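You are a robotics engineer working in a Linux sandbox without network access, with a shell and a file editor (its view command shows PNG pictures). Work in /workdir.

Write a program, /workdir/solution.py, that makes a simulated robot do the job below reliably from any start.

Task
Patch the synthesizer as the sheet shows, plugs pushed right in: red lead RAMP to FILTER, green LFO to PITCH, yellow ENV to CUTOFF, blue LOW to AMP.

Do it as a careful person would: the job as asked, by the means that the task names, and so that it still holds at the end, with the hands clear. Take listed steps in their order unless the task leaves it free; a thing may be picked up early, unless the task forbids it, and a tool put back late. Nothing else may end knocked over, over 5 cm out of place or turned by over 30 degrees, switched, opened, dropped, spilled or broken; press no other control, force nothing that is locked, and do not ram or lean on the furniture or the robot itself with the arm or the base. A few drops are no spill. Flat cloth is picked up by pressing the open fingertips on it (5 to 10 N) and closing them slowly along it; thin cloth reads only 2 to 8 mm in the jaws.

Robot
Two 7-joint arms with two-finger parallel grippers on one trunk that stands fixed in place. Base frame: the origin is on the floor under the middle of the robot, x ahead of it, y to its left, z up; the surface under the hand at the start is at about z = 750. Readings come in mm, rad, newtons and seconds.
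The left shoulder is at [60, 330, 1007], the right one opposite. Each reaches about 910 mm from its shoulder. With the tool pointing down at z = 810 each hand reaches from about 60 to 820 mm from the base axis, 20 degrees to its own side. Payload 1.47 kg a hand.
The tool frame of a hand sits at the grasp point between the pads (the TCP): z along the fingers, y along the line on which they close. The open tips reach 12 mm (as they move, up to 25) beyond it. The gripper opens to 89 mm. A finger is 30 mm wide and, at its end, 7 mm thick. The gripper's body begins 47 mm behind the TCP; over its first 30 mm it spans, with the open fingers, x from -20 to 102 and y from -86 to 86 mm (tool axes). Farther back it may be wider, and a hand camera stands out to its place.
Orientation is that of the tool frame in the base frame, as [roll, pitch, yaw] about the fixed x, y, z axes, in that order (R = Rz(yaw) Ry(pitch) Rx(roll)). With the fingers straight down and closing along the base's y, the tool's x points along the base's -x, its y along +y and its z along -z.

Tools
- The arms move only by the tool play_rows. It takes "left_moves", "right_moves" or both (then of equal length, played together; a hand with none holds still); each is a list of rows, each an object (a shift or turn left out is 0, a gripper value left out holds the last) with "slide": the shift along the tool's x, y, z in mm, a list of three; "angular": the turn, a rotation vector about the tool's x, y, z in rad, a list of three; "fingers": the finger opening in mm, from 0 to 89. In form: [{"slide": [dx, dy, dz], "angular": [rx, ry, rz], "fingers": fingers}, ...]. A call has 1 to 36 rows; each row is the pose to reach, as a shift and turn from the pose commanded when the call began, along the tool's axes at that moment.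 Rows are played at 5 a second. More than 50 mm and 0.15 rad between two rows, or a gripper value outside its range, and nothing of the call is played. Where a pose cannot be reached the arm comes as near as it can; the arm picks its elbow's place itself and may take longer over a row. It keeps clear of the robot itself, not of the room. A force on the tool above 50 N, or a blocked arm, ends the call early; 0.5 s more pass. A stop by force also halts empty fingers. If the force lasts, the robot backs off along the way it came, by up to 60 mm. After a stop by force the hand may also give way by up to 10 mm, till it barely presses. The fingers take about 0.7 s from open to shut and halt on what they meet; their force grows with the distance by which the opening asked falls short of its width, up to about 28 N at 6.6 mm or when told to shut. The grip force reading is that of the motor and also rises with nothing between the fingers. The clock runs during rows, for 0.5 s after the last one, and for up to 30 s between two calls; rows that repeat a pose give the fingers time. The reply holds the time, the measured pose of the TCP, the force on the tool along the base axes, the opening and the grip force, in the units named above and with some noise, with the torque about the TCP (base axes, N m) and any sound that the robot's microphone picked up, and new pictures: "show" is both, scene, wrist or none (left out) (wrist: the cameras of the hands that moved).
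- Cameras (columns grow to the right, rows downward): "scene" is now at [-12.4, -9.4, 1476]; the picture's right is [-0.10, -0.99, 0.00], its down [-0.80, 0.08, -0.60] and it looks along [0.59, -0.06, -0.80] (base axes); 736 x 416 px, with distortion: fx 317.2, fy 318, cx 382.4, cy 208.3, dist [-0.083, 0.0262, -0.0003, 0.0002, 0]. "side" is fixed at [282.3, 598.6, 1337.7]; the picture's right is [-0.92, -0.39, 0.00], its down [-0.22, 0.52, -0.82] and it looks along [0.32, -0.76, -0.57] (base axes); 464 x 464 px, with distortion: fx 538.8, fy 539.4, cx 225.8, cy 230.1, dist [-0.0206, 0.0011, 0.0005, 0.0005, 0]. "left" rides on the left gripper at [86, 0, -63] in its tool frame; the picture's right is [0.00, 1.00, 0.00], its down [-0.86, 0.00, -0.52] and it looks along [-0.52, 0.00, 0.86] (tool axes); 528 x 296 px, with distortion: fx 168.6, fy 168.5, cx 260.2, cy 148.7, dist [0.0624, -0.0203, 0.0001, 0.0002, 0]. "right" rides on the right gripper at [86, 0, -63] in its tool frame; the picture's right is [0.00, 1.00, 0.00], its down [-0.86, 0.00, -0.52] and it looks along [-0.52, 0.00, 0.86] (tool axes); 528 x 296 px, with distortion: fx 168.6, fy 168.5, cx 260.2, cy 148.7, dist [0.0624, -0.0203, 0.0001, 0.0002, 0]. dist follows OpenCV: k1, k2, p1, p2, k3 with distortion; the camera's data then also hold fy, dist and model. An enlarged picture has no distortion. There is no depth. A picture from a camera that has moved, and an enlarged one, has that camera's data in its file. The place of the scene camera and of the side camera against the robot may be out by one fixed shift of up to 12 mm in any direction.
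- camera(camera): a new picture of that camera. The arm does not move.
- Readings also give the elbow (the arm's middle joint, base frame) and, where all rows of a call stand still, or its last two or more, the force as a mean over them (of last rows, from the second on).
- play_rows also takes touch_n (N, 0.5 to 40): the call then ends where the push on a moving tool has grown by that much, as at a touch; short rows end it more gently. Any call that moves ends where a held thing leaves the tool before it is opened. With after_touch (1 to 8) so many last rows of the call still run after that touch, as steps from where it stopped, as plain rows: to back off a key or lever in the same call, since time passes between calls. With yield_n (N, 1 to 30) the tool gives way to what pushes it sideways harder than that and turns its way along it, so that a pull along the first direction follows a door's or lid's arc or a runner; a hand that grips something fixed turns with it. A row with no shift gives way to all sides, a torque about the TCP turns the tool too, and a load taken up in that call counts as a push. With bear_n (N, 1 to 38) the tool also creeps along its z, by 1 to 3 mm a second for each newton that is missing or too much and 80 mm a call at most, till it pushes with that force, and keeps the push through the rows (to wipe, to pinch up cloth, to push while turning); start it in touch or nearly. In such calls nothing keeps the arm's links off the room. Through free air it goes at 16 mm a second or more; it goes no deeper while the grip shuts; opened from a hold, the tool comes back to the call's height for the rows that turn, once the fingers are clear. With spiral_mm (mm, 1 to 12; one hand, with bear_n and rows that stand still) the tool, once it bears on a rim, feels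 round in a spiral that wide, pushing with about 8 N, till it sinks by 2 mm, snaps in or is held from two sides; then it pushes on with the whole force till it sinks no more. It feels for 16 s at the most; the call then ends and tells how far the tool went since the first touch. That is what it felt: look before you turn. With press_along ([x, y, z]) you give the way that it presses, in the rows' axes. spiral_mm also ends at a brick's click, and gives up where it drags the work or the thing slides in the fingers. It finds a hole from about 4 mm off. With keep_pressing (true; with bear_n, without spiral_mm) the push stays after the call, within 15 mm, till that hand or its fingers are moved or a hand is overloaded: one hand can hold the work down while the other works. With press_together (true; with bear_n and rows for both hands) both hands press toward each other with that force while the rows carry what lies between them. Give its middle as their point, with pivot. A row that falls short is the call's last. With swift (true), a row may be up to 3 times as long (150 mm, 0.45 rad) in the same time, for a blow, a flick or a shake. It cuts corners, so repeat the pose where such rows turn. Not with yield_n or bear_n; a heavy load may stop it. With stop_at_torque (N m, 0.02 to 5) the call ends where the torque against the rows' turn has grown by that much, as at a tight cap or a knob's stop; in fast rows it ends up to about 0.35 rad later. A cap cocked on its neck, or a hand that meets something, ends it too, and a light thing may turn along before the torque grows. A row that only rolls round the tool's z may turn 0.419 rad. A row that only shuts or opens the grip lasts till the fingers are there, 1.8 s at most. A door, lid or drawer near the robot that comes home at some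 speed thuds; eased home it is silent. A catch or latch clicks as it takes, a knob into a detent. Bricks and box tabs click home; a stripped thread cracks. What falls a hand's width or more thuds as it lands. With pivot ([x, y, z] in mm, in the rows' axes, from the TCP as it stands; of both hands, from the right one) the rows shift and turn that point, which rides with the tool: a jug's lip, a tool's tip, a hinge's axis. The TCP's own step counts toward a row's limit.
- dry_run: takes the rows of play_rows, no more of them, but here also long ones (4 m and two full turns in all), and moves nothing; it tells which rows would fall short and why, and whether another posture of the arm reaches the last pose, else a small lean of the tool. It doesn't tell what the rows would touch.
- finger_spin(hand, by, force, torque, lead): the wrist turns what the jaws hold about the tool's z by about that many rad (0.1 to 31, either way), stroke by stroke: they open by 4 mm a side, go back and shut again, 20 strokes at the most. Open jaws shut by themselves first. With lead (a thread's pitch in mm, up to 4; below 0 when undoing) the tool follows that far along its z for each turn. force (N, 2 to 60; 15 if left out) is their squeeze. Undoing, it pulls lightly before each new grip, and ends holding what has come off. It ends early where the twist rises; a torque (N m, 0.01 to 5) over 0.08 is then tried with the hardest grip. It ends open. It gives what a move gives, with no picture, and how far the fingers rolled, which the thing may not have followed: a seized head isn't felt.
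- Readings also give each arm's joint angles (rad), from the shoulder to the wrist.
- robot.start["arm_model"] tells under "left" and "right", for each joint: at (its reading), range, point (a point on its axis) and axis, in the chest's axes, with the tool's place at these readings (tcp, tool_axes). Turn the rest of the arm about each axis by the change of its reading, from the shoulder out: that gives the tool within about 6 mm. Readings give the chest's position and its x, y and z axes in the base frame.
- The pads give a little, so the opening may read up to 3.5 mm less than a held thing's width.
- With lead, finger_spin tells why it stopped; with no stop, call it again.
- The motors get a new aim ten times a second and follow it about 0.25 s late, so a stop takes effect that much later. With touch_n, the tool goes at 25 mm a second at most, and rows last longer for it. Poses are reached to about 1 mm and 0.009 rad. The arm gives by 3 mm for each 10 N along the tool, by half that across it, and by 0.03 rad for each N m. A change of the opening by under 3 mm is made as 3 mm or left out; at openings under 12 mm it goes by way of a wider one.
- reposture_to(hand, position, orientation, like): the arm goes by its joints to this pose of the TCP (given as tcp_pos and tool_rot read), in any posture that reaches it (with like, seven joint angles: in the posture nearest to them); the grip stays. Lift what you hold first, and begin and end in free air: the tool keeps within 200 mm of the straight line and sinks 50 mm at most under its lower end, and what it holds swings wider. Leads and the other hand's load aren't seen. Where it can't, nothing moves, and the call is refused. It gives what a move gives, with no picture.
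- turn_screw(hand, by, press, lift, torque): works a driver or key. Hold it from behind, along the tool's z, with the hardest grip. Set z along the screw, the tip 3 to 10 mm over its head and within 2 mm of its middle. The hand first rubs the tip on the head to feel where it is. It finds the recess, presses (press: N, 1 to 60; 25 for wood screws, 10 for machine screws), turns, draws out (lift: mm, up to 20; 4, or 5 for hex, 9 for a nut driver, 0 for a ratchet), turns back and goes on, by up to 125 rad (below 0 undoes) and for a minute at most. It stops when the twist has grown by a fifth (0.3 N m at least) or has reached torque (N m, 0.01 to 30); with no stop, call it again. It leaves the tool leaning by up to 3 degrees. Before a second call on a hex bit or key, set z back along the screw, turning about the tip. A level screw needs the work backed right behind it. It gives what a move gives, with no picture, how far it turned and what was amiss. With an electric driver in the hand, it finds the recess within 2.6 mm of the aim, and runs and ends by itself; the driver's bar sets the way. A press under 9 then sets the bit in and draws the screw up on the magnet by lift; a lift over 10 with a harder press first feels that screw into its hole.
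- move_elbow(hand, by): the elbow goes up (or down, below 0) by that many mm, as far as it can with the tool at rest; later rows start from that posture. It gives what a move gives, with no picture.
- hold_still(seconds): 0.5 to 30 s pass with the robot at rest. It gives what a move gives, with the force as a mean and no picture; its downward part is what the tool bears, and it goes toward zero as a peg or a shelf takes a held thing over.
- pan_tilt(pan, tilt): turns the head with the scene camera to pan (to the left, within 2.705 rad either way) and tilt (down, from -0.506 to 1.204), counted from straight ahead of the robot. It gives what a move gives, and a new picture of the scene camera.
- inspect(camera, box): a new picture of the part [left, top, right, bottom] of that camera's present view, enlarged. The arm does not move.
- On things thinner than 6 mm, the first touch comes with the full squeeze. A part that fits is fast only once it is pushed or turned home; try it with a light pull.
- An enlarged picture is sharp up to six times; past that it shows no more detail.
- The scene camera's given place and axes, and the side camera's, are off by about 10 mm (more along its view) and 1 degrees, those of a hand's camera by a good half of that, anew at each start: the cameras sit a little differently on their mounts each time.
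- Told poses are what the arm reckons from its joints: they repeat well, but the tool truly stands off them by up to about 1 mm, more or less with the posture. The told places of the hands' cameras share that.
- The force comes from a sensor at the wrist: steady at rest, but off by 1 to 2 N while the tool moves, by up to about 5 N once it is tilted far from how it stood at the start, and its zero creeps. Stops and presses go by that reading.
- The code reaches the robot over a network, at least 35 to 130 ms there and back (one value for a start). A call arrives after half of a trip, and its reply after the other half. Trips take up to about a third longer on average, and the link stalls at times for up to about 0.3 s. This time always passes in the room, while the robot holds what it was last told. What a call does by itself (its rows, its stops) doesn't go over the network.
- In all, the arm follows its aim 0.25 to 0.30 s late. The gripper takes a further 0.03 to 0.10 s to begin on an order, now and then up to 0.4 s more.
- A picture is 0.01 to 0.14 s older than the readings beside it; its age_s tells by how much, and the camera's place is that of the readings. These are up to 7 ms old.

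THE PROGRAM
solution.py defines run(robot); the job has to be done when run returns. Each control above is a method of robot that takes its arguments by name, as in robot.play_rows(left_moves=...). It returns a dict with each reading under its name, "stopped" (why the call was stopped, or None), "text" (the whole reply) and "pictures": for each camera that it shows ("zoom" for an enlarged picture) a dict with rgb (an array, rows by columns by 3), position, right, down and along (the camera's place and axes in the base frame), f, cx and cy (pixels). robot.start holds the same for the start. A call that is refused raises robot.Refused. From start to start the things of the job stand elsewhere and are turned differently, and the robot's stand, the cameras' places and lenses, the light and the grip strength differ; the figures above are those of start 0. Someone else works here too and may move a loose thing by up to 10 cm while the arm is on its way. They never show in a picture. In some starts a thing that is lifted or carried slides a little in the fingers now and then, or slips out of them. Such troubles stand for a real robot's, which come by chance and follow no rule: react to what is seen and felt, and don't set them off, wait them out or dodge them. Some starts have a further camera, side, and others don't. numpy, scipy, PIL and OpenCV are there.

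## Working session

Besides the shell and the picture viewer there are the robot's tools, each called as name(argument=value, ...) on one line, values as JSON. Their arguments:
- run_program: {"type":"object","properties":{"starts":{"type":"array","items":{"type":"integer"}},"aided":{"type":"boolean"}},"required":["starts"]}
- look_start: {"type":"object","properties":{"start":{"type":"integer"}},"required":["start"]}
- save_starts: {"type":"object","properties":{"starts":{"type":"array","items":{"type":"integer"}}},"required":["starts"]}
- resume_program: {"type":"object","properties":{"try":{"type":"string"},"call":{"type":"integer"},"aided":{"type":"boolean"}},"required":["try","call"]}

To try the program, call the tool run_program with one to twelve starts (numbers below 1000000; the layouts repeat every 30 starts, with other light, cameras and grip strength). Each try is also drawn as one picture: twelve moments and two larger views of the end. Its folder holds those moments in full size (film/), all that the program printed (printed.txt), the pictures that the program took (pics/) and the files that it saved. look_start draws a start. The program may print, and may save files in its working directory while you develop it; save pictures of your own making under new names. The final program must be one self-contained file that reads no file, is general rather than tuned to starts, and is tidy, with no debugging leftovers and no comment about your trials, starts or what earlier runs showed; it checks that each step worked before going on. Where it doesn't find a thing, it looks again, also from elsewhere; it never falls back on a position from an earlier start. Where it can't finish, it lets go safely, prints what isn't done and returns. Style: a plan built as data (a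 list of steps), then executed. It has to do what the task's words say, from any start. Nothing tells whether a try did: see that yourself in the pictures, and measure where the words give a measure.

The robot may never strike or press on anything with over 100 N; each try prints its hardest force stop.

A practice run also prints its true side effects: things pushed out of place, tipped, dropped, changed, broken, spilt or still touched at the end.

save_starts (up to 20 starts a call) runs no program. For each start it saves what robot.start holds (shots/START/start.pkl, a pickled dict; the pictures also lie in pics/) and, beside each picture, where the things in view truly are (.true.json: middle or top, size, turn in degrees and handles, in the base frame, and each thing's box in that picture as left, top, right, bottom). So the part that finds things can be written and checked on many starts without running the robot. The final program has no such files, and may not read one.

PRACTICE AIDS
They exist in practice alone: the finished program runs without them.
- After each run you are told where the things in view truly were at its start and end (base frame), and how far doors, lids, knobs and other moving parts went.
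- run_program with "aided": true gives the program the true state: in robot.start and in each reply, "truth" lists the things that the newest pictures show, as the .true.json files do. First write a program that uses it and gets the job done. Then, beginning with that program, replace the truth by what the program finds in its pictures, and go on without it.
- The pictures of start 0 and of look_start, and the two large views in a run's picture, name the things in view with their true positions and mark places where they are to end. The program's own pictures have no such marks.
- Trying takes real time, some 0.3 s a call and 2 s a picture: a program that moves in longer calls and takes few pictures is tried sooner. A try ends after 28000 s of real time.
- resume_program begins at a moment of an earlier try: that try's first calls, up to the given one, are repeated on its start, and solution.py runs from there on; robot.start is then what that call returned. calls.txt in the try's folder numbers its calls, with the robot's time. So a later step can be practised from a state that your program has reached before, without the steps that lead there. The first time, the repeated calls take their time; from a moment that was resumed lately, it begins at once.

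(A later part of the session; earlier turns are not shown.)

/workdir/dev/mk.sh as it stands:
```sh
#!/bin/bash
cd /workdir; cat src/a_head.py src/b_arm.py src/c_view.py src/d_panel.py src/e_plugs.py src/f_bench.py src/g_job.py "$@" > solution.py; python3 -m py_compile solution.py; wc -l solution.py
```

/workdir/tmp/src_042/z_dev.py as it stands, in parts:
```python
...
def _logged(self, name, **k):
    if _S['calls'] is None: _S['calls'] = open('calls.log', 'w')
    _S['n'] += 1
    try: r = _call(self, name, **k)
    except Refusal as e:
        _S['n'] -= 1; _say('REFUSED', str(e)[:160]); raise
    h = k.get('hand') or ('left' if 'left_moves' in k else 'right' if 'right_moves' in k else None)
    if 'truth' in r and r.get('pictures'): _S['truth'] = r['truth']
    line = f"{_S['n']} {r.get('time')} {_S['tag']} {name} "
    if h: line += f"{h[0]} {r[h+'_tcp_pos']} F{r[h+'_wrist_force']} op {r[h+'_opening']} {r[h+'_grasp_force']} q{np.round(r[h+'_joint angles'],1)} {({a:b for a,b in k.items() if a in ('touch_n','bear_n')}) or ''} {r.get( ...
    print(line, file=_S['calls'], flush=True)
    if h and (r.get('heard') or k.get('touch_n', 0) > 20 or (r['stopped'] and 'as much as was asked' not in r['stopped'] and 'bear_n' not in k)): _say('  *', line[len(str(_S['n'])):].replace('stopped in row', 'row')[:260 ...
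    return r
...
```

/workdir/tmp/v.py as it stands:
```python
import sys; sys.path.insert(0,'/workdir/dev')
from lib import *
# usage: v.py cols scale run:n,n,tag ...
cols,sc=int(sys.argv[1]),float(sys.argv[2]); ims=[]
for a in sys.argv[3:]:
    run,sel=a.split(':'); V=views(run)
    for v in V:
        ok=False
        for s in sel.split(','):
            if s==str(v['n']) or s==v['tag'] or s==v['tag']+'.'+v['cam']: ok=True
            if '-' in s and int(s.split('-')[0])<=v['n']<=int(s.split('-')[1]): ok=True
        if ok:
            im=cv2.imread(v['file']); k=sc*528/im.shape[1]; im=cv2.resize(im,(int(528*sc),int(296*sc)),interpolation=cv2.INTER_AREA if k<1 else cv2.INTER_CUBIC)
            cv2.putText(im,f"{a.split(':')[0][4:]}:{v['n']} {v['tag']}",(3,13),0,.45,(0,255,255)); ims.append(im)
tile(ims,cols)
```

run_program(starts=[321,351,381,411,327,301,302,303,304,305,306,307], aided=true)

```text
start 321: the program ran to its end; ended at 1363 s after 580 calls; force stops 0; side effects: none; picture: runs/046_start321/film.png
truly, at the start (base frame, mm): red patch lead middle [810.0, 238.0, 753.0]; red plug middle [699.0, 308.0, 757.0], turned 67.0 degrees; red plug middle [682.0, 270.0, 757.0], turned 67.0 degrees; green patch lead middle [619.0, 233.0, 753.0]; green plug middle [498.0, 209.0, 757.0], turned 111.0 degrees; green plug middle [514.0, 171.0, 757.0], turned 111.0 degrees; yellow patch lead middle [634.0, -160.0, 753.0]; yellow plug middle [511.0, -114.0, 757.0], turned 79.0 degrees; yellow plug middle [503.0, -155.0, 757.0], turned 79.0 degrees; blue patch lead middle [812.0, -193.0, 756.0]; blue plug middle [740.0, -209.0, 757.0], turned 97.0 degrees; blue plug middle [746.0, -251.0, 757.0], turned 97.0 degrees; synthesizer level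 knob middle [708.0, -64.0, 814.0], turned to 135.0 degrees (shut 0.0, open 270.0); patch synthesizer middle [652.0, 20.0, 779.0], turned -90.0 degrees; synthesizer decay knob middle [708.0, -8.0, 814.0], turned to 135.0 degrees (shut 0.0, open 270.0); synthesizer speed knob middle [708.0, 48.0, 814.0], turned to 135.0 degrees (shut 0.0, open 270.0)
truly, at the end (base frame, mm): red patch lead middle [672.0, 37.0, 883.0]; red plug middle [604.0, 65.0, 813.0], turned 108.0 degrees; red plug middle [652.0, 110.0, 813.0], turned 110.0 degrees; green patch lead middle [684.0, 59.0, 907.0]; green plug middle [604.0, 110.0, 813.0], turned 21.0 degrees; green plug middle [651.0, 20.0, 813.0], turned 126.0 degrees; yellow patch lead middle [630.0, 43.0, 890.0]; yellow plug middle [651.0, -25.0, 813.0], turned 102.0 degrees; yellow plug middle [603.0, -25.0, 813.0], turned -177.0 degrees; blue patch lead middle [611.0, -102.0, 863.0]; blue plug middle [651.0, -70.0, 813.0], turned -141.0 degrees; blue plug middle [602.0, -70.0, 813.0], turned -4.0 degrees
truly, parts that move: synthesizer level knob turns from 0 (shut) to 270 (open) degrees: 135 at the start, 135 to 135 on the way, 135 at the end; synthesizer decay knob turns from 0 (shut) to 270 (open) degrees: 135 at the start, 135 to 135 on the way, 135 at the end; synthesizer speed knob turns from 0 (shut) to 270 (open) degrees: 135 at the start, 135 to 135 on the way, 135 at the end; synthesizer tune knob turns from 0 (shut) to 270 (open) degrees: 135 at the start, 135 to 135 on the way, 135 at the end
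push a blue plug into AMP: the fingers shut to 0.0 mm, which is not a plug's barrel
push a blue plug into AMP: the lead slipped out of the right hand
push a blue plug into LOW: the lead slipped out of the right hand
push a blue plug into LOW: the fingers shut to 0.0 mm, which is not a plug's barrel
push a blue plug into LOW: the lead slipped out of the right hand
push a blue plug into LOW: the fingers shut to 3.5 mm, which is not a plug's barrel
push a blue plug into LOW: the fingers shut to 3.5 mm, which is not a plug's barrel
The synthesizer is patched.

start 351: the program ran to its end; ended at 964 s after 403 calls; force stops 0; side effects: none; picture: runs/046_start351/film.png
truly, at the start (base frame, mm): red patch lead middle [810.0, 238.0, 753.0]; red plug middle [699.0, 308.0, 757.0], turned 67.0 degrees; red plug middle [683.0, 270.0, 757.0], turned 67.0 degrees; green patch lead middle [619.0, 233.0, 753.0]; green plug middle [498.0, 209.0, 757.0], turned 111.0 degrees; green plug middle [514.0, 170.0, 757.0], turned 111.0 degrees; yellow patch lead middle [634.0, -160.0, 753.0]; yellow plug middle [511.0, -114.0, 757.0], turned 79.0 degrees; yellow plug middle [503.0, -156.0, 757.0], turned 79.0 degrees; blue patch lead middle [812.0, -193.0, 756.0]; blue plug middle [740.0, -210.0, 757.0], turned 97.0 degrees; blue plug middle [745.0, -251.0, 757.0], turned 97.0 degrees; synthesizer level knob middle [708.0, -64.0, 814.0], turned to 135.0 degrees (shut 0.0, open 270.0); patch synthesizer middle [652.0, 20.0, 779.0], turned -90.0 degrees; synthesizer decay knob middle [708.0, -8.0, 814.0], turned to 135.0 degrees (shut 0.0, open 270.0); synthesizer speed knob middle [708.0, 48.0, 814.0], turned to 135.0 degrees (shut 0.0, open 270.0)
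truly, at the end (base frame, mm): red patch lead middle [669.0, 56.0, 913.0]; red plug middle [604.0, 65.0, 813.0], turned 13.0 degrees; red plug middle [652.0, 110.0, 813.0], turned 60.0 degrees; green patch lead middle [681.0, 43.0, 907.0]; green plug middle [604.0, 110.0, 813.0], turned 5.0 degrees; green plug middle [652.0, 20.0, 813.0], turned 157.0 degrees; yellow patch lead middle [627.0, 43.0, 891.0]; yellow plug middle [652.0, -25.0, 813.0], turned 123.0 degrees; yellow plug middle [604.0, -25.0, 813.0], turned -173.0 degrees; blue patch lead middle [644.0, -59.0, 893.0]; blue plug middle [652.0, -70.0, 813.0], turned 137.0 degrees; blue plug middle [604.0, -70.0, 813.0], turned -152.0 degrees
truly, parts that move: synthesizer level knob turns from 0 (shut) to 270 (open) degrees: 135 at the start, 135 to 135 on the way, 135 at the end; synthesizer decay knob turns from 0 (shut) to 270 (open) degrees: 135 at the start, 135 to 135 on the way, 135 at the end; synthesizer speed knob turns from 0 (shut) to 270 (open) degrees: 135 at the start, 135 to 135 on the way, 135 at the end; synthesizer tune knob turns from 0 (shut) to 270 (open) degrees: 135 at the start, 135 to 135 on the way, 135 at the end
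push a blue plug into LOW: the lead slipped out of the right hand
The synthesizer is patched.

start 381: the program ran to its end; ended at 886 s after 379 calls; force stops 0; side effects: none; picture: runs/046_start381/film.png
truly, at the start (base frame, mm): red patch lead middle [810.0, 238.0, 753.0]; red plug middle [699.0, 308.0, 757.0], turned 67.0 degrees; red plug middle [682.0, 270.0, 757.0], turned 67.0 degrees; green patch lead middle [619.0, 233.0, 753.0]; green plug middle [498.0, 209.0, 757.0], turned 111.0 degrees; green plug middle [514.0, 171.0, 757.0], turned 111.0 degrees; yellow patch lead middle [634.0, -160.0, 753.0]; yellow plug middle [511.0, -114.0, 757.0], turned 79.0 degrees; yellow plug middle [503.0, -155.0, 757.0], turned 79.0 degrees; blue patch lead middle [812.0, -193.0, 756.0]; blue plug middle [740.0, -209.0, 757.0], turned 97.0 degrees; blue plug middle [746.0, -251.0, 757.0], turned 97.0 degrees; synthesizer tune knob middle [708.0, 104.0, 814.0], turned to 135.0 degrees (shut 0.0, open 270.0); patch synthesizer middle [652.0, 20.0, 779.0], turned -90.0 degrees; synthesizer speed knob middle [708.0, 48.0, 814.0], turned to 135.0 degrees (shut 0.0, open 270.0); synthesizer decay knob middle [708.0, -8.0, 814.0], turned to 135.0 degrees (shut 0.0, open 270.0)
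truly, at the end (base frame, mm): red patch lead middle [673.0, 53.0, 909.0]; red plug middle [604.0, 65.0, 813.0], turned 115.0 degrees; red plug middle [652.0, 110.0, 813.0], turned 132.0 degrees; green patch lead middle [678.0, 59.0, 913.0]; green plug middle [604.0, 110.0, 813.0], turned 16.0 degrees; green plug middle [652.0, 20.0, 813.0], turned 136.0 degrees; yellow patch lead middle [628.0, 42.0, 893.0]; yellow plug middle [652.0, -25.0, 813.0], turned 116.0 degrees; yellow plug middle [604.0, -25.0, 813.0], turned -167.0 degrees; blue patch lead middle [623.0, -75.0, 884.0]; blue plug middle [652.0, -69.0, 813.0], turned -132.0 degrees; blue plug middle [604.0, -70.0, 813.0], turned 9.0 degrees
truly, parts that move: synthesizer tune knob turns from 0 (shut) to 270 (open) degrees: 135 at the start, 135 to 135 on the way, 135 at the end; synthesizer speed knob turns from 0 (shut) to 270 (open) degrees: 135 at the start, 135 to 135 on the way, 135 at the end; synthesizer decay knob turns from 0 (shut) to 270 (open) degrees: 135 at the start, 135 to 135 on the way, 135 at the end; synthesizer level knob turns from 0 (shut) to 270 (open) degrees: 135 at the start, 135 to 135 on the way, 135 at the end
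The synthesizer is patched.

start 411: the program ran to its end; ended at 1017 s after 447 calls; force stops 0; side effects: none; picture: runs/046_start411/film.png
truly, at the start (base frame, mm): red patch lead middle [810.0, 238.0, 753.0]; red plug middle [699.0, 308.0, 757.0], turned 67.0 degrees; red plug middle [682.0, 270.0, 757.0], turned 67.0 degrees; green patch lead middle [619.0, 233.0, 753.0]; green plug middle [498.0, 209.0, 757.0], turned 111.0 degrees; green plug middle [514.0, 171.0, 757.0], turned 111.0 degrees; yellow patch lead middle [634.0, -160.0, 753.0]; yellow plug middle [511.0, -114.0, 757.0], turned 79.0 degrees; yellow plug middle [503.0, -155.0, 757.0], turned 79.0 degrees; blue patch lead middle [812.0, -193.0, 756.0]; blue plug middle [740.0, -209.0, 757.0], turned 97.0 degrees; blue plug middle [746.0, -251.0, 757.0], turned 97.0 degrees; synthesizer level knob middle [708.0, -64.0, 814.0], turned to 135.0 degrees (shut 0.0, open 270.0); patch synthesizer middle [652.0, 20.0, 779.0], turned -90.0 degrees; synthesizer decay knob middle [708.0, -8.0, 814.0], turned to 135.0 degrees (shut 0.0, open 270.0)
truly, at the end (base frame, mm): red patch lead middle [678.0, 45.0, 890.0]; red plug middle [604.0, 65.0, 813.0], turned 105.0 degrees; red plug middle [652.0, 110.0, 813.0], turned 131.0 degrees; green patch lead middle [689.0, 64.0, 902.0]; green plug middle [604.0, 110.0, 813.0], turned 20.0 degrees; green plug middle [652.0, 20.0, 813.0], turned 127.0 degrees; yellow patch lead middle [639.0, 42.0, 890.0]; yellow plug middle [604.0, -25.0, 813.0], turned -170.0 degrees; yellow plug middle [652.0, -25.0, 813.0], turned -105.0 degrees; blue patch lead middle [627.0, -93.0, 863.0]; blue plug middle [604.0, -70.0, 813.0], turned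 -143.0 degrees; blue plug middle [652.0, -70.0, 813.0], turned -138.0 degrees
truly, parts that move: synthesizer level knob turns from 0 (shut) to 270 (open) degrees: 135 at the start, 135 to 135 on the way, 135 at the end; synthesizer decay knob turns from 0 (shut) to 270 (open) degrees: 135 at the start, 135 to 135 on the way, 135 at the end; synthesizer tune knob turns from 0 (shut) to 270 (open) degrees: 135 at the start, 135 to 135 on the way, 135 at the end; synthesizer speed knob turns from 0 (shut) to 270 (open) degrees: 135 at the start, 135 to 135 on the way, 135 at the end
push a blue plug into LOW: the lead slipped out of the left hand
The synthesizer is patched.

start 327: the program ran to its end; ended at 920 s after 386 calls; force stops 0; side effects: none; picture: runs/046_start327/film.png
truly, at the start (base frame, mm): red patch lead middle [494.0, 162.0, 753.0]; red plug middle [379.0, 97.0, 757.0], turned 129.0 degrees; red plug middle [406.0, 64.0, 757.0], turned 129.0 degrees; green patch lead middle [674.0, 151.0, 753.0]; green plug middle [542.0, 149.0, 757.0], turned 100.0 degrees; green plug middle [549.0, 108.0, 757.0], turned 100.0 degrees; yellow patch lead middle [618.0, -268.0, 753.0]; yellow plug middle [488.0, -244.0, 757.0], turned 89.0 degrees; yellow plug middle [487.0, -286.0, 757.0], turned 89.0 degrees; blue patch lead middle [538.0, -327.0, 753.0]; blue plug middle [406.0, -353.0, 757.0], turned 123.0 degrees; blue plug middle [429.0, -389.0, 757.0], turned 123.0 degrees; synthesizer level knob middle [628.0, -153.0, 814.0], turned to 135.0 degrees (shut 0.0, open 270.0); synthesizer decay knob middle [620.0, -98.0, 814.0], turned to 135.0 degrees (shut 0.0, open 270.0); patch synthesizer middle [561.0, -78.0, 779.0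], turned -82.0 degrees; synthesizer speed knob middle [612.0, -42.0, 814.0], turned to 135.0 degrees (shut 0.0, open 270.0)
truly, at the end (base frame, mm): red patch lead middle [593.0, -18.0, 883.0]; red plug middle [507.0, -40.0, 813.0], turned 7.0 degrees; red plug middle [548.0, 11.0, 813.0], turned 57.0 degrees; green patch lead middle [592.0, -26.0, 885.0]; green plug middle [501.0, 5.0, 813.0], turned -4.0 degrees; green plug middle [561.0, -78.0, 813.0], turned 165.0 degrees; yellow patch lead middle [508.0, -83.0, 873.0]; yellow plug middle [567.0, -122.0, 813.0], turned -173.0 degrees; yellow plug middle [519.0, -129.0, 813.0], turned -114.0 degrees; blue patch lead middle [544.0, -107.0, 871.0]; blue plug middle [573.0, -167.0, 813.0], turned 77.0 degrees; blue plug middle [526.0, -174.0, 813.0], turned -172.0 degrees
truly, parts that move: synthesizer level knob turns from 0 (shut) to 270 (open) degrees: 135 at the start, 135 to 135 on the way, 135 at the end; synthesizer decay knob turns from 0 (shut) to 270 (open) degrees: 135 at the start, 135 to 135 on the way, 135 at the end; synthesizer speed knob turns from 0 (shut) to 270 (open) degrees: 135 at the start, 135 to 135 on the way, 135 at the end; synthesizer tune knob turns from 0 (shut) to 270 (open) degrees: 135 at the start, 135 to 135 on the way, 135 at the end
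push a yellow plug into CUTOFF: the lead slipped out of the right hand
The synthesizer is patched.

start 301: the program ran to its end; ended at 855 s after 376 calls; force stops 0; side effects: none; picture: runs/046_start301/film.png
truly, at the start (base frame, mm): red patch lead middle [504.0, 188.0, 753.0]; red plug middle [387.0, 127.0, 757.0], turned 127.0 degrees; red plug middle [412.0, 94.0, 757.0], turned 127.0 degrees; green patch lead middle [766.0, 59.0, 753.0]; green plug middle [637.0, 87.0, 757.0], turned 87.0 degrees; green plug middle [635.0, 45.0, 757.0], turned 87.0 degrees; yellow patch lead middle [513.0, -323.0, 753.0]; yellow plug middle [399.0, -257.0, 757.0], turned 69.0 degrees; yellow plug middle [384.0, -296.0, 757.0], turned 69.0 degrees; blue patch lead middle [647.0, -471.0, 753.0]; blue plug middle [527.0, -416.0, 757.0], turned 74.0 degrees; blue plug middle [516.0, -456.0, 757.0], turned 74.0 degrees; synthesizer tune knob middle [592.0, -54.0, 814.0], turned to 135.0 degrees (shut 0.0, open 270.0); synthesizer speed knob middle [594.0, -110.0, 814.0], turned to 135.0 degrees (shut 0.0, open 270.0); patch synthesizer middle [539.0, -139.0, 779.0], turned -88.0 degrees; synthesizer decay knob middle [596.0, -166.0, 814.0], turned to 135.0 degrees (shut 0.0, open 270.0)
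truly, at the end (base frame, mm): red patch lead middle [559.0, -116.0, 890.0]; red plug middle [536.0, -49.0, 813.0], turned -117.0 degrees; red plug middle [490.0, -96.0, 813.0], turned 0.0 degrees; green patch lead middle [534.0, -97.0, 932.0]; green plug middle [539.0, -139.0, 813.0], turned 11.0 degrees; green plug middle [488.0, -51.0, 813.0], turned -8.0 degrees; yellow patch lead middle [497.0, -124.0, 877.0]; yellow plug middle [540.0, -184.0, 813.0], turned 47.0 degrees; yellow plug middle [492.0, -186.0, 813.0], turned -161.0 degrees; blue patch lead middle [458.0, -205.0, 869.0]; blue plug middle [542.0, -229.0, 813.0], turned 98.0 degrees; blue plug middle [494.0, -231.0, 813.0], turned -172.0 degrees; synthesizer level knob middle [597.0, -221.0, 814.0], turned to 135.0 degrees (shut 0.0, open 270.0); synthesizer decay knob middle [596.0, -166.0, 814.0], turned to 135.0 degrees (shut 0.0, open 270.0)
truly, parts that move: synthesizer tune knob turns from 0 (shut) to 270 (open) degrees: 135 at the start, 135 to 135 on the way, 135 at the end; synthesizer speed knob turns from 0 (shut) to 270 (open) degrees: 135 at the start, 135 to 135 on the way, 135 at the end; synthesizer decay knob turns from 0 (shut) to 270 (open) degrees: 135 at the start, 135 to 135 on the way, 135 at the end; synthesizer level knob turns from 0 (shut) to 270 (open) degrees: 135 at the start, 135 to 135 on the way, 135 at the end
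push a blue plug into LOW: the lead slipped out of the right hand
The synthesizer is patched.

start 302: the program ran to its end; ended at 780 s after 338 calls; force stops 0; side effects: none; picture: runs/046_start302/film.png
truly, at the start (base frame, mm): red patch lead middle [563.0, 264.0, 753.0]; red plug middle [431.0, 262.0, 757.0], turned 101.0 degrees; red plug middle [439.0, 220.0, 757.0], turned 101.0 degrees; green patch lead middle [769.0, 203.0, 753.0]; green plug middle [644.0, 242.0, 757.0], turned 82.0 degrees; green plug middle [638.0, 201.0, 757.0], turned 82.0 degrees; yellow patch lead middle [728.0, -166.0, 761.0]; yellow plug middle [598.0, -143.0, 757.0], turned 93.0 degrees; yellow plug middle [601.0, -187.0, 757.0], turned 94.0 degrees; blue patch lead middle [584.0, -158.0, 753.0]; blue plug middle [463.0, -208.0, 757.0], turned 122.0 degrees; blue plug middle [485.0, -244.0, 757.0], turned 122.0 degrees; synthesizer level knob middle [664.0, -64.0, 814.0], turned to 135.0 degrees (shut 0.0, open 270.0); synthesizer decay knob middle [665.0, -8.0, 814.0], turned to 135.0 degrees (shut 0.0, open 270.0); patch synthesizer middle [609.0, 20.0, 779.0], turned -91.0 degrees; synthesizer tune knob middle [666.0, 104.0, 814.0], turned to 135.0 degrees (shut 0.0, open 270.0)
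truly, at the end (base frame, mm): red patch lead middle [629.0, 42.0, 891.0]; red plug middle [609.0, 111.0, 813.0], turned -84.0 degrees; red plug middle [561.0, 67.0, 813.0], turned -2.0 degrees; green patch lead middle [632.0, 73.0, 917.0]; green plug middle [561.0, 112.0, 813.0], turned -3.0 degrees; green plug middle [608.0, 21.0, 813.0], turned 159.0 degrees; yellow patch lead middle [581.0, 44.0, 890.0]; yellow plug middle [607.0, -23.0, 813.0], turned 112.0 degrees; yellow plug middle [560.0, -23.0, 813.0], turned -174.0 degrees; blue patch lead middle [593.0, -4.0, 900.0]; blue plug middle [607.0, -68.0, 813.0], turned 175.0 degrees; blue plug middle [559.0, -68.0, 813.0], turned -175.0 degrees
truly, parts that move: synthesizer level knob turns from 0 (shut) to 270 (open) degrees: 135 at the start, 135 to 135 on the way, 135 at the end; synthesizer decay knob turns from 0 (shut) to 270 (open) degrees: 135 at the start, 135 to 135 on the way, 135 at the end; synthesizer tune knob turns from 0 (shut) to 270 (open) degrees: 135 at the start, 135 to 135 on the way, 135 at the end; synthesizer speed knob turns from 0 (shut) to 270 (open) degrees: 135 at the start, 135 to 135 on the way, 135 at the end
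The synthesizer is patched.

start 303: the program ran to its end; ended at 931 s after 384 calls; force stops 0; side effects: none; picture: runs/046_start303/film.png
truly, at the start (base frame, mm): red patch lead middle [575.0, 212.0, 753.0]; red plug middle [445.0, 235.0, 757.0], turned 89.0 degrees; red plug middle [445.0, 193.0, 757.0], turned 89.0 degrees; green patch lead middle [593.0, 127.0, 753.0]; green plug middle [475.0, 151.0, 757.0], turned 72.0 degrees; green plug middle [462.0, 111.0, 757.0], turned 72.0 degrees; yellow patch lead middle [563.0, -115.0, 753.0]; yellow plug middle [444.0, -172.0, 757.0], turned 124.0 degrees; yellow plug middle [467.0, -206.0, 757.0], turned 124.0 degrees; blue patch lead middle [596.0, -297.0, 753.0]; blue plug middle [469.0, -264.0, 757.0], turned 85.0 degrees; blue plug middle [465.0, -306.0, 757.0], turned 85.0 degrees; synthesizer level knob middle [658.0, -113.0, 814.0], turned to 135.0 degrees (shut 0.0, open 270.0); synthesizer decay knob middle [662.0, -58.0, 814.0], turned to 135.0 degrees (shut 0.0, open 270.0); patch synthesizer middle [608.0, -25.0, 779.0], turned -94.0 degrees; synthesizer tune knob middle [670.0, 54.0, 814.0], turned to 135.0 degrees (shut 0.0, open 270.0)
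truly, at the end (base frame, mm): red patch lead middle [630.0, -9.0, 885.0]; red plug middle [563.0, 24.0, 813.0], turned 0.0 degrees; red plug middle [614.0, 65.0, 813.0], turned 47.0 degrees; green patch lead middle [567.0, -31.0, 839.0]; green plug middle [566.0, 69.0, 813.0], turned 0.0 degrees; green plug middle [607.0, -25.0, 813.0], turned 37.0 degrees; yellow patch lead middle [631.0, -29.0, 894.0]; yellow plug middle [556.0, -66.0, 813.0], turned -174.0 degrees; yellow plug middle [604.0, -70.0, 813.0], turned -105.0 degrees; blue patch lead middle [582.0, -46.0, 891.0]; blue plug middle [601.0, -115.0, 813.0], turned 120.0 degrees; blue plug middle [553.0, -111.0, 813.0], turned -179.0 degrees
truly, parts that move: synthesizer level knob turns from 0 (shut) to 270 (open) degrees: 135 at the start, 135 to 135 on the way, 135 at the end; synthesizer decay knob turns from 0 (shut) to 270 (open) degrees: 135 at the start, 135 to 135 on the way, 135 at the end; synthesizer tune knob turns from 0 (shut) to 270 (open) degrees: 135 at the start, 135 to 135 on the way, 135 at the end; synthesizer speed knob turns from 0 (shut) to 270 (open) degrees: 135 at the start, 135 to 135 on the way, 135 at the end
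push a green plug into LFO: the lead slipped out of the left hand
The synthesizer is patched.

start 304: the program ran to its end; ended at 735 s after 325 calls; force stops 0; side effects: none; picture: runs/046_start304/film.png
truly, at the start (base frame, mm): red patch lead middle [608.0, 323.0, 753.0]; red plug middle [476.0, 315.0, 757.0], turned 103.0 degrees; red plug middle [486.0, 274.0, 757.0], turned 103.0 degrees; green patch lead middle [615.0, 201.0, 753.0]; green plug middle [486.0, 227.0, 757.0], turned 88.0 degrees; green plug middle [484.0, 185.0, 757.0], turned 88.0 degrees; yellow patch lead middle [661.0, -166.0, 753.0]; yellow plug middle [536.0, -146.0, 757.0], turned 88.0 degrees; yellow plug middle [534.0, -188.0, 757.0], turned 88.0 degrees; blue patch lead middle [520.0, -304.0, 753.0]; blue plug middle [410.0, -232.0, 757.0], turned 66.0 degrees; blue plug middle [393.0, -270.0, 757.0], turned 66.0 degrees; synthesizer level knob middle [595.0, -70.0, 814.0], turned to 135.0 degrees (shut 0.0, open 270.0); synthesizer decay knob middle [602.0, -14.0, 814.0], turned to 135.0 degrees (shut 0.0, open 270.0); patch synthesizer middle [549.0, 20.0, 779.0], turned -97.0 degrees; synthesizer speed knob middle [608.0, 42.0, 814.0], turned to 135.0 degrees (shut 0.0, open 270.0)
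truly, at the end (base frame, mm): red patch lead middle [588.0, 55.0, 866.0]; red plug middle [560.0, 110.0, 813.0], turned -98.0 degrees; red plug middle [507.0, 71.0, 813.0], turned -14.0 degrees; green patch lead middle [582.0, 49.0, 861.0]; green plug middle [512.0, 115.0, 813.0], turned -6.0 degrees; green plug middle [549.0, 20.0, 813.0], turned -179.0 degrees; yellow patch lead middle [519.0, 41.0, 889.0]; yellow plug middle [544.0, -24.0, 813.0], turned 127.0 degrees; yellow plug middle [497.0, -19.0, 813.0], turned -174.0 degrees; blue patch lead middle [550.0, -10.0, 891.0]; blue plug middle [491.0, -64.0, 813.0], turned -167.0 degrees; blue plug middle [539.0, -69.0, 813.0], turned -103.0 degrees
truly, parts that move: synthesizer level knob turns from 0 (shut) to 270 (open) degrees: 135 at the start, 135 to 135 on the way, 135 at the end; synthesizer decay knob turns from 0 (shut) to 270 (open) degrees: 135 at the start, 135 to 135 on the way, 135 at the end; synthesizer speed knob turns from 0 (shut) to 270 (open) degrees: 135 at the start, 135 to 135 on the way, 135 at the end; synthesizer tune knob turns from 0 (shut) to 270 (open) degrees: 135 at the start, 135 to 135 on the way, 135 at the end
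The synthesizer is patched.

start 305: the program ran to its end; ended at 821 s after 336 calls; force stops 0; side effects: none; picture: runs/046_start305/film.png
truly, at the start (base frame, mm): red patch lead middle [623.0, 289.0, 753.0]; red plug middle [494.0, 317.0, 757.0], turned 87.0 degrees; red plug middle [492.0, 275.0, 757.0], turned 87.0 degrees; green patch lead middle [610.0, 141.0, 753.0]; green plug middle [481.0, 117.0, 757.0], turned 110.0 degrees; green plug middle [495.0, 78.0, 757.0], turned 110.0 degrees; yellow patch lead middle [631.0, -130.0, 753.0]; yellow plug middle [502.0, -97.0, 757.0], turned 94.0 degrees; yellow plug middle [504.0, -139.0, 757.0], turned 94.0 degrees; blue patch lead middle [736.0, -340.0, 753.0]; blue plug middle [627.0, -267.0, 757.0], turned 66.0 degrees; blue plug middle [610.0, -305.0, 757.0], turned 66.0 degrees; synthesizer level knob middle [716.0, -71.0, 814.0], turned to 135.0 degrees (shut 0.0, open 270.0); synthesizer decay knob middle [724.0, -16.0, 814.0], turned to 135.0 degrees (shut 0.0, open 270.0); patch synthesizer middle [672.0, 19.0, 779.0], turned -97.0 degrees; synthesizer speed knob middle [731.0, 40.0, 814.0], turned to 135.0 degrees (shut 0.0, open 270.0)
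truly, at the end (base frame, mm): red patch lead middle [677.0, 31.0, 866.0]; red plug middle [683.0, 108.0, 813.0], turned -105.0 degrees; red plug middle [629.0, 70.0, 813.0], turned 5.0 degrees; green patch lead middle [668.0, 64.0, 931.0]; green plug middle [671.0, 19.0, 812.0], turned 12.0 degrees; green plug middle [635.0, 115.0, 813.0], turned 25.0 degrees; yellow patch lead middle [664.0, 41.0, 890.0]; yellow plug middle [617.0, -19.0, 813.0], turned -176.0 degrees; yellow plug middle [665.0, -25.0, 813.0], turned -69.0 degrees; blue patch lead middle [643.0, -7.0, 905.0]; blue plug middle [659.0, -70.0, 813.0], turned 125.0 degrees; blue plug middle [611.0, -64.0, 813.0], turned 178.0 degrees
truly, parts that move: synthesizer level knob turns from 0 (shut) to 270 (open) degrees: 135 at the start, 135 to 135 on the way, 135 at the end; synthesizer decay knob turns from 0 (shut) to 270 (open) degrees: 135 at the start, 135 to 135 on the way, 135 at the end; synthesizer speed knob turns from 0 (shut) to 270 (open) degrees: 135 at the start, 135 to 135 on the way, 135 at the end; synthesizer tune knob turns from 0 (shut) to 270 (open) degrees: 135 at the start, 135 to 135 on the way, 135 at the end
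The synthesizer is patched.

start 306: the program ran to its end; ended at 820 s after 360 calls; force stops 0; side effects: none; picture: runs/046_start306/film.png
truly, at the start (base frame, mm): red patch lead middle [593.0, 251.0, 753.0]; red plug middle [462.0, 239.0, 757.0], turned 104.0 degrees; red plug middle [473.0, 199.0, 757.0], turned 104.0 degrees; green patch lead middle [694.0, 230.0, 755.0]; green plug middle [561.0, 251.0, 757.0], turned 90.0 degrees; green plug middle [567.0, 207.0, 757.0], turned 88.0 degrees; yellow patch lead middle [758.0, -165.0, 760.0]; yellow plug middle [661.0, -151.0, 757.0], turned 77.0 degrees; yellow plug middle [651.0, -193.0, 757.0], turned 77.0 degrees; blue patch lead middle [669.0, -242.0, 753.0]; blue plug middle [539.0, -265.0, 757.0], turned 109.0 degrees; blue plug middle [553.0, -305.0, 757.0], turned 109.0 degrees; synthesizer level knob middle [662.0, -75.0, 814.0], turned to 135.0 degrees (shut 0.0, open 270.0); synthesizer decay knob middle [664.0, -19.0, 814.0], turned to 135.0 degrees (shut 0.0, open 270.0); patch synthesizer middle [608.0, 10.0, 779.0], turned -91.0 degrees; synthesizer speed knob middle [665.0, 37.0, 814.0], turned to 135.0 degrees (shut 0.0, open 270.0)
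truly, at the end (base frame, mm): red patch lead middle [624.0, 20.0, 864.0]; red plug middle [561.0, 56.0, 813.0], turned 7.0 degrees; red plug middle [610.0, 100.0, 813.0], turned 52.0 degrees; green patch lead middle [599.0, 48.0, 933.0]; green plug middle [608.0, 10.0, 813.0], turned 4.0 degrees; green plug middle [562.0, 101.0, 813.0], turned 13.0 degrees; yellow patch lead middle [582.0, 9.0, 867.0]; yellow plug middle [607.0, -35.0, 813.0], turned 16.0 degrees; yellow plug middle [559.0, -34.0, 813.0], turned -105.0 degrees; blue patch lead middle [573.0, -16.0, 897.0]; blue plug middle [606.0, -80.0, 813.0], turned 111.0 degrees; blue plug middle [558.0, -79.0, 813.0], turned -174.0 degrees
truly, parts that move: synthesizer level knob turns from 0 (shut) to 270 (open) degrees: 135 at the start, 135 to 135 on the way, 135 at the end; synthesizer decay knob turns from 0 (shut) to 270 (open) degrees: 135 at the start, 135 to 135 on the way, 135 at the end; synthesizer speed knob turns from 0 (shut) to 270 (open) degrees: 135 at the start, 135 to 135 on the way, 135 at the end; synthesizer tune knob turns from 0 (shut) to 270 (open) degrees: 135 at the start, 135 to 135 on the way, 135 at the end
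push a yellow plug into CUTOFF: the lead slipped out of the right hand
The synthesizer is patched.

start 307: the program ran to its end; ended at 815 s after 337 calls; force stops 0; side effects: none; picture: runs/046_start307/film.png
truly, at the start (base frame, mm): red patch lead middle [505.0, 252.0, 753.0]; red plug middle [378.0, 215.0, 757.0], turned 115.0 degrees; red plug middle [396.0, 177.0, 757.0], turned 115.0 degrees; green patch lead middle [715.0, 144.0, 753.0]; green plug middle [590.0, 183.0, 757.0], turned 81.0 degrees; green plug middle [583.0, 142.0, 757.0], turned 81.0 degrees; yellow patch lead middle [516.0, -129.0, 753.0]; yellow plug middle [393.0, -83.0, 757.0], turned 79.0 degrees; yellow plug middle [384.0, -124.0, 757.0], turned 79.0 degrees; blue patch lead middle [548.0, -207.0, 753.0]; blue plug middle [417.0, -201.0, 757.0], turned 97.0 degrees; blue plug middle [421.0, -242.0, 757.0], turned 97.0 degrees; synthesizer tune knob middle [621.0, 63.0, 814.0], turned to 135.0 degrees (shut 0.0, open 270.0); synthesizer speed knob middle [624.0, 8.0, 814.0], turned to 135.0 degrees (shut 0.0, open 270.0); patch synthesizer middle [570.0, -23.0, 779.0], turned -87.0 degrees; synthesizer decay knob middle [627.0, -48.0, 814.0], turned to 135.0 degrees (shut 0.0, open 270.0)
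truly, at the end (base frame, mm): red patch lead middle [598.0, 12.0, 875.0]; red plug middle [564.0, 68.0, 813.0], turned -74.0 degrees; red plug middle [519.0, 21.0, 813.0], turned 6.0 degrees; green patch lead middle [597.0, 37.0, 904.0]; green plug middle [516.0, 66.0, 813.0], turned -4.0 degrees; green plug middle [569.0, -22.0, 813.0], turned 177.0 degrees; yellow patch lead middle [557.0, -5.0, 898.0]; yellow plug middle [571.0, -67.0, 813.0], turned 122.0 degrees; yellow plug middle [523.0, -69.0, 813.0], turned -176.0 degrees; blue patch lead middle [536.0, -48.0, 894.0]; blue plug middle [573.0, -112.0, 813.0], turned 142.0 degrees; blue plug middle [525.0, -114.0, 813.0], turned -166.0 degrees
truly, parts that move: synthesizer tune knob turns from 0 (shut) to 270 (open) degrees: 135 at the start, 135 to 135 on the way, 135 at the end; synthesizer speed knob turns from 0 (shut) to 270 (open) degrees: 135 at the start, 135 to 135 on the way, 135 at the end; synthesizer decay knob turns from 0 (shut) to 270 (open) degrees: 135 at the start, 135 to 135 on the way, 135 at the end; synthesizer level knob turns from 0 (shut) to 270 (open) degrees: 135 at the start, 135 to 135 on the way, 135 at the end
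The synthesizer is patched.
```

```bash
cd /workdir; dev/mk.sh; cp solution.py tmp/sol_046.py; cp -r src tmp/src_046; for s in 321 351 411 327 301 303 306; do tmp/o.sh 046_$s | awk 'NR==1 || /\|/' | grep -v "is patched" | cut -c1-330; done; grep -h -B3 "slipped" runs/046_start{351,411,327,301,303,306}/out.txt | cut -c1-200
```

```text
1841 solution.py
#### 046_321
281 AMP | 296 the fingers shut to 0.0 mm, which is not a pl
302 AMP r L21 0.0, 20, 3.5 (529,-247) lay(399,-67) | 324 *  748.2 carry reposture_to r [555.1, -121.8, 951.4] F[1.4, 0.5, -1.3] op 0.0 21.7 q[ 0.2  0.2 -0.2  2.   1.   1.2 -2.1]  thud sto | 324 the lead slipped out of the right hand
370 LOW r L9 10.0, 28, 3.5 (516,-24) R az75 sw16 1.0 t29 | 398 the lead slipped out of the right hand
403 LOW | 413 the fingers shut to 0.0 mm, which is not a pl
418 LOW | 418 no grasp | 426 *  987.0 unplug play_rows r [601.4, -89.3, 873.6] F[-0.7, 0.0, -0.2] op 14.0 26.7 q[ 0.   0.6 -0.   1.9  1.6  1.4 -2.5] {'touch_n' | 427 UNPLUGGED right lay(439,53) az90 t0 h(2,0,19) ok
453 LOW r L15 (508,-11) az75 t4 h(0,-1,22) ok | 479 the lead slipped out of the right hand
484 LOW | 492 *  1159.2 unplug play_rows r [657.2, -89.0, 873.9] F[-0.6, 0.8, 0.1] op 15.6 26.9 q[-0.   1.1  0.   1.2  1.3  1.7 -2.3] {'touch_n' | 493 UNPLUGGED right put(421,-203,783) | 505 *  1202.4 take_stock reposture_to r [339.3, -345.1, 1129.6] F[-0.9, 1.0, 0.0] op 27.7 0.1 q[ 0.5 -0.7 -0.3  2.1 -0.2  1.7  0.2]  t
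508 LOW | 520 the fingers shut to 3.5 mm, which is not a pl
526 LOW | 541 the fingers shut to 3.5 mm, which is not a pl
#### 046_351
317 LOW | 317 no grasp | 325 *  769.6 unplug play_rows r [599.7, -91.2, 873.9] F[-2.6, -0.2, 0.0] op 13.6 27.4 q[ 0.2  0.6 -0.2  2.1  1.8  1.4 -2.6] {'touch_n' | 326 UNPLUGGED right lay(410,-8) az90 t0 h(0,0,19) ok
351 LOW r L9 (492,-96) | 365 *  866.1 carry reposture_to r [534.5, -183.1, 940.9] F[-1.5, -1.8, 0.5] op 0.0 22.8 q[ 0.2 -0.  -0.1  2.3  1.1  0.8 -1.4]  thud st | 365 the lead slipped out of the right hand
#### 046_411
319 LOW | 319 no grasp | 327 *  743.9 unplug play_rows r [597.7, -90.5, 873.7] F[0.7, 0.1, 0.2] op 13.9 27.7 q[ 0.2  0.6 -0.1  2.1  1.8  1.3 -2.6] {'touch_n':  | 328 UNPLUGGED right lay(409,-7) az98 t1 h(-1,0,18) ok
353 LOW l L21 10.0, 20, 3.5 RELOC(552,16) | 370 *  839.6 put_down play_rows l [539.3, -25.9, 916.4] F[-0.3, 0.0, -0.7] op 0.0 22.9 q[ 0.7  0.4  0.1  1.7 -0.5  1.1 -1. ] {'touch_n | 370 the lead slipped out of the left hand
376 LOW | 376 no grasp | 384 *  873.4 unplug play_rows r [600.5, -91.1, 872.9] F[0.9, 0.0, -0.2] op 13.9 28.0 q[ 0.1  0.6 -0.1  1.9  1.7  1.4 -2.5] {'touch_n': | 385 UNPLUGGED right lay(438,50) az90 t1 h(2,-1,19) ok
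#### 046_327
175 CUTOFF r L9 (482,-287) lay(317,-157) az90 t5 | 208 the lead slipped out of the right hand
213 CUTOFF | 221 *  493.4 unplug play_rows r [520.0, -149.2, 873.4] F[-0.1, 0.0, 0.2] op 14.0 25.2 q[-0.1  0.5 -0.   2.1  1.4  1.5 -2.6] {'touch_n' | 222 UNPLUGGED right lay(318,-93) put(349,-218,784)
#### 046_301
293 LOW r L21 (283,-169) az90 sw28 0.7 t9 h(-1,0,15) | 319 the lead slipped out of the right hand
324 LOW | 332 *  749.7 unplug play_rows r [546.8, -248.9, 874.1] F[-0.5, 0.5, -0.4] op 14.0 24.8 q[-0.4  0.8  0.1  1.6  0.9  1.8 -2.5] {'touch_n | 333 UNPLUGGED right put(437,-408,780)
#### 046_303
145 LFO l L9 (422,59) az15 t3 h(-4,5,18) | 172 the lead slipped out of the left hand
177 LFO | 184 *  437.6 unplug play_rows l [586.8, -31.9, 873.8] F[0.3, -0.5, -1.5] op 13.9 27.6 q[ 1.   0.7 -0.1  1.8 -1.7  1.2  2.5] {'touch_n' | 185 UNPLUGGED left put(372,-73,780)
#### 046_306
178 CUTOFF r L9 10.0, 20, 3.5 (657,-149) lay(365,-94) az98 t5 | 210 the lead slipped out of the right hand
[356 844]   grasp right lean 9 (0.0, 28, 6.0) cost 4.0  [491.9 -95.6 761.3] [7.8 5.8 2.3] err along/across/z [-0.6 -0.6 -0.2] yaw -3 slope 17/13
[363 858]   shut 12.5 28.0 err along/across/z [-0.3 -0.9  0.2] yaw -3 slope 17/14 dz [-0.2  0.3 -0. ]
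[365 866]   *  866.1 carry reposture_to r [534.5, -183.1, 940.9] F[-1.5, -1.8, 0.5] op 0.0 22.8 q[ 0.2 -0.  -0.1  2.3  1.1  0.8 -1.4]  thud stopped (right hand): the held thing left the tool; the comm
[365 866] !! push a blue plug into LOW: the lead slipped out of the right hand
--
[358 814]   grasp left lean 21 (10.0, 20, 3.5) cost 17.8 RELOC [552.2  15.8 757.6] [-4.5 -8.9 -0. ] err along/across/z [0.7 2.6 0.6] yaw 89 slope 0/-0
[368 833]   shut 13.6 27.9 err along/across/z [ 2.6 -0.5  0.6] yaw 1 slope 0/0 dz [ 0.7 -0.3 -0.9]
[370 840]   *  839.6 put_down play_rows l [539.3, -25.9, 916.4] F[-0.3, 0.0, -0.7] op 0.0 22.9 q[ 0.7  0.4  0.1  1.7 -0.5  1.1 -1. ] {'touch_n': 4.0}  row 1 (left hand): the held thing left the tool; 
[370 840] !! push a blue plug into LOW: the lead slipped out of the left hand
--
[200 436]   swivel 5 0.81
[201 436]   jack [-0.3 -0.7  0. ]
[201 436]   hold err [ 0.3 -4.7  2.3] tilt 5/0 
[208 461] !! push a yellow plug into CUTOFF: the lead slipped out of the right hand
--
[312 689]   jack [ 0.9 -0.4  0. ]
[312 689]   hold err [ -0.1  -3.4 -15. ] tilt 9/0 
[315 699]   hole True [-0.6 -0.2 15. ]
[319 717] !! push a blue plug into LOW: the lead slipped out of the right hand
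--
[164 367]   jack [ 1.1 -1.5  0. ]
[164 367]   hold err [-1.2  0.1  0.3] tilt 3/0 
[168 393]   hole True [-4.3  4.9 17.6]
[172 408] !! push a green plug into LFO: the lead slipped out of the left hand
--
[203 465]   swivel 5 0.86
[204 465]   jack [ 1.4 -0.7  0. ]
[204 465]   hold err [-0.1 -0.4  3.7] tilt 5/0 
[210 482] !! push a yellow plug into CUTOFF: the lead slipped out of the right hand
```

```bash
cd /workdir; for a in "327 202 210" "301 313 320" "303 165 173" "306 205 211" "321 392 399" "321 472 480"; do set -- $a; echo "## $1"; sed -n "$2,$3p" runs/046_start$1/calls.log | sed 's/ q\[[^]]*\]//; s/play_rows //; s/stopped in row//; s/the push on the.*//' | cut -c1-215; done; python3 tmp/v.py 4 0.66 046_327:200-213 046_301:311-324 046_303:163-177 046_306:203-216
```

```text
## 327
202 439.6 insert r [522.6, -148.8, 873.8] F[0.1, -0.2, 0.2] op 13.2 25.2 {'touch_n': 6.0}   
203 440.8 find_hole r [522.5, -148.0, 868.2] F[0.0, 0.1, 0.3] op 13.2 24.6 {'touch_n': 4.0}   
204 445.3 find_hole r [522.3, -149.3, 855.3] F[0.2, 0.0, 0.7] op 13.2 25.2 {'touch_n': 3.0}   20 (right hand): the force on the tool changed by as much as was asked; the commanded pose now  
205 450.9 find_hole r [523.1, -156.2, 842.3] F[0.2, -1.1, 0.7] op 0.0 18.6 {'bear_n': 4.0}   4 (right hand): the held thing left the tool; the commanded pose is now the measured one [[0.6, -7.0, -13.0]]
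206 452.5 insert r [523.0, -155.9, 842.4] F[-0.1, 0.1, 0.5] op 24.0 0.0    
207 454.4 insert r [527.3, -187.5, 854.3] F[0.2, -0.2, 0.4] op 24.0 0.0    
208 460.6 insert r [540.6, -282.3, 950.9] F[-0.1, 0.2, 0.4] op 24.0 0.1 {'touch_n': 4.0}   
209 466.0 take_stock r [540.6, -281.8, 1066.4] F[-0.1, 0.0, 0.4] op 24.0 0.3 {'touch_n': 4.0}   
210 469.8 take_stock reposture_to r [339.7, -345.1, 1129.6] F[-0.2, 0.3, 0.6] op 24.0 0.1    
## 301
313 692.2 insert r [542.0, -251.9, 878.7] F[0.0, 0.3, 0.0] op 12.7 24.8 {'touch_n': 6.0}   
314 693.4 find_hole r [542.2, -251.9, 871.3] F[-0.1, 0.4, -0.1] op 12.7 24.9 {'touch_n': 4.0}   
315 699.2 find_hole r [542.5, -252.6, 851.6] F[-0.2, 0.3, -0.1] op 12.7 25.3 {'touch_n': 3.0}   
316 707.0 push_home r [541.4, -262.3, 826.9] F[0.3, 0.5, 0.8] op 0.0 19.4 {'bear_n': 25.0}   4 (right hand): it sank and bears again, or is held from two sides; the commanded pose is now t [[-1.8, -9.7, -15.2]]
317 708.6 insert r [541.5, -262.4, 827.1] F[0.4, 0.5, 1.0] op 24.0 0.0    
318 710.4 insert r [542.6, -294.1, 839.0] F[-0.2, 0.9, 0.0] op 24.0 0.1    
319 716.6 insert r [546.7, -389.9, 934.8] F[-0.2, 0.4, 0.1] op 24.0 0.1 {'touch_n': 4.0}   
320 722.7 take_stock r [546.7, -390.4, 1066.5] F[-0.2, 0.6, 0.0] op 24.0 0.0 {'touch_n': 4.0}   
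## 303
165 370.3 insert l [586.0, -31.5, 874.4] F[0.2, -0.9, -2.0] op 13.7 27.6 {'touch_n': 6.0}   
166 371.7 find_hole l [587.3, -30.7, 866.1] F[0.4, -0.6, -1.7] op 13.7 28.2 {'touch_n': 4.0}   
167 375.4 find_hole l [587.3, -30.1, 855.0] F[0.5, -0.4, -1.8] op 13.7 28.0 {'touch_n': 3.0}   16 (left hand): the force on the tool changed by as much as was asked; the commanded pose now l 
168 393.0 find_hole l [581.5, -26.7, 849.0] F[-0.7, -5.3, 3.2] op 13.7 27.6 {'bear_n': 4.0}   [[-5.7, 3.5, -2.9]]
169 397.7 push_home l [576.7, -22.4, 838.7] F[0.1, -0.5, -1.3] op 0.0 22.9 {'bear_n': 25.0}   4 (left hand): the held thing left the tool; the commanded pose is now the measured one [[-4.6, 4.3, -10.3]]
170 399.5 insert l [576.8, -22.6, 839.1] F[0.1, -0.7, -1.9] op 24.0 0.1    
171 401.3 insert l [545.5, -27.5, 851.2] F[0.3, -0.7, -1.7] op 24.0 0.1    
172 407.5 insert l [450.2, -40.8, 947.4] F[0.3, -0.6, -1.5] op 24.0 0.0 {'touch_n': 4.0}   
173 413.0 take_stock l [450.4, -40.6, 1066.0] F[0.4, -1.0, -1.8] op 24.0 0.0 {'touch_n': 4.0}   
## 306
205 468.5 insert r [564.7, -58.2, 874.1] F[0.4, -0.3, 0.3] op 12.0 26.1 {'touch_n': 6.0}   
206 469.8 find_hole r [564.8, -57.5, 868.5] F[0.5, -0.7, 0.5] op 12.0 25.3 {'touch_n': 4.0}   
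207 472.1 find_hole r [564.9, -57.0, 864.3] F[0.0, 0.3, 0.7] op 0.0 21.3 {'touch_n': 3.0}   8 (right hand): the force on the tool changed by as much as was asked; the commanded pose now l 
208 473.7 insert r [564.9, -57.0, 864.3] F[0.1, 0.2, 0.7] op 23.9 0.0    
209 475.6 insert r [568.4, -89.1, 876.8] F[0.2, 0.1, 0.5] op 23.9 0.0    
210 481.8 insert r [580.4, -184.8, 972.2] F[0.4, 0.3, 0.7] op 23.9 0.0 {'touch_n': 4.0}   
211 486.4 take_stock r [580.5, -184.7, 1066.5] F[0.1, -0.2, 0.6] op 23.9 0.1 {'touch_n': 4.0}   
## 321
392 896.4 insert r [644.7, -92.8, 873.3] F[-0.2, 0.6, 0.3] op 13.3 26.7 {'touch_n': 6.0}   
393 897.6 find_hole r [643.7, -91.4, 866.7] F[-0.6, 0.3, 0.1] op 13.3 26.7 {'touch_n': 4.0}   
394 901.4 find_hole r [644.8, -91.7, 856.5] F[-0.4, 1.0, 1.1] op 13.3 27.0 {'touch_n': 3.0}   16 (right hand): the force on the tool changed by as much as was asked; the commanded pose now  
395 907.6 find_hole r [647.3, -93.0, 849.2] F[-1.0, 0.6, 0.4] op 0.0 22.0 {'bear_n': 4.0}   4 (right hand): the held thing left the tool; the commanded pose is now the measured one [[2.8, -1.0, -6.8]]
396 909.2 insert r [647.3, -92.9, 849.2] F[-0.9, 0.5, 0.3] op 24.2 0.2    
397 911.1 insert r [638.8, -123.5, 861.0] F[-0.5, 0.7, 0.2] op 24.2 0.0    
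398 917.4 insert r [613.2, -216.1, 957.5] F[-0.6, 0.4, 0.1] op 24.2 0.1 {'touch_n': 4.0}   
399 922.5 take_stock r [612.8, -215.8, 1066.1] F[-0.8, 0.5, -0.1] op 24.2 0.0 {'touch_n': 4.0}   
## 321
472 None aim inspect 
473 1099.2 insert r [644.2, -91.2, 876.8] F[-0.9, 0.3, -0.2] op 13.7 26.8 {'touch_n': 6.0}   
474 1100.4 find_hole r [645.2, -92.0, 869.7] F[-0.9, 0.6, -0.2] op 13.7 27.5 {'touch_n': 4.0}   
475 1105.0 find_hole r [645.1, -91.9, 856.7] F[-0.6, 0.3, 0.0] op 13.7 26.9 {'touch_n': 3.0}   20 (right hand): the force on the tool changed by as much as was asked; the commanded pose now  
476 1112.2 push_home r [645.0, -100.7, 823.1] F[-2.1, -1.0, 1.9] op 0.0 21.7 {'bear_n': 25.0} snap  4 (right hand): it sank and bears again, or is held from two sides; the commanded pose is now t [[-0.5, -8.9, -32.3
477 1113.8 insert r [646.2, -99.5, 823.1] F[-0.7, 0.5, 0.7] op 24.2 0.0    
478 1115.7 insert r [637.8, -131.0, 834.6] F[-0.8, 0.2, 0.3] op 24.2 0.1    
479 1122.0 insert r [614.7, -223.6, 930.8] F[-0.8, 0.3, -0.1] op 24.2 0.0 {'touch_n': 4.0}   
480 1128.2 take_stock r [614.2, -223.1, 1066.5] F[-0.9, 0.2, -0.1] op 24.2 0.0 {'touch_n': 4.0}   
```

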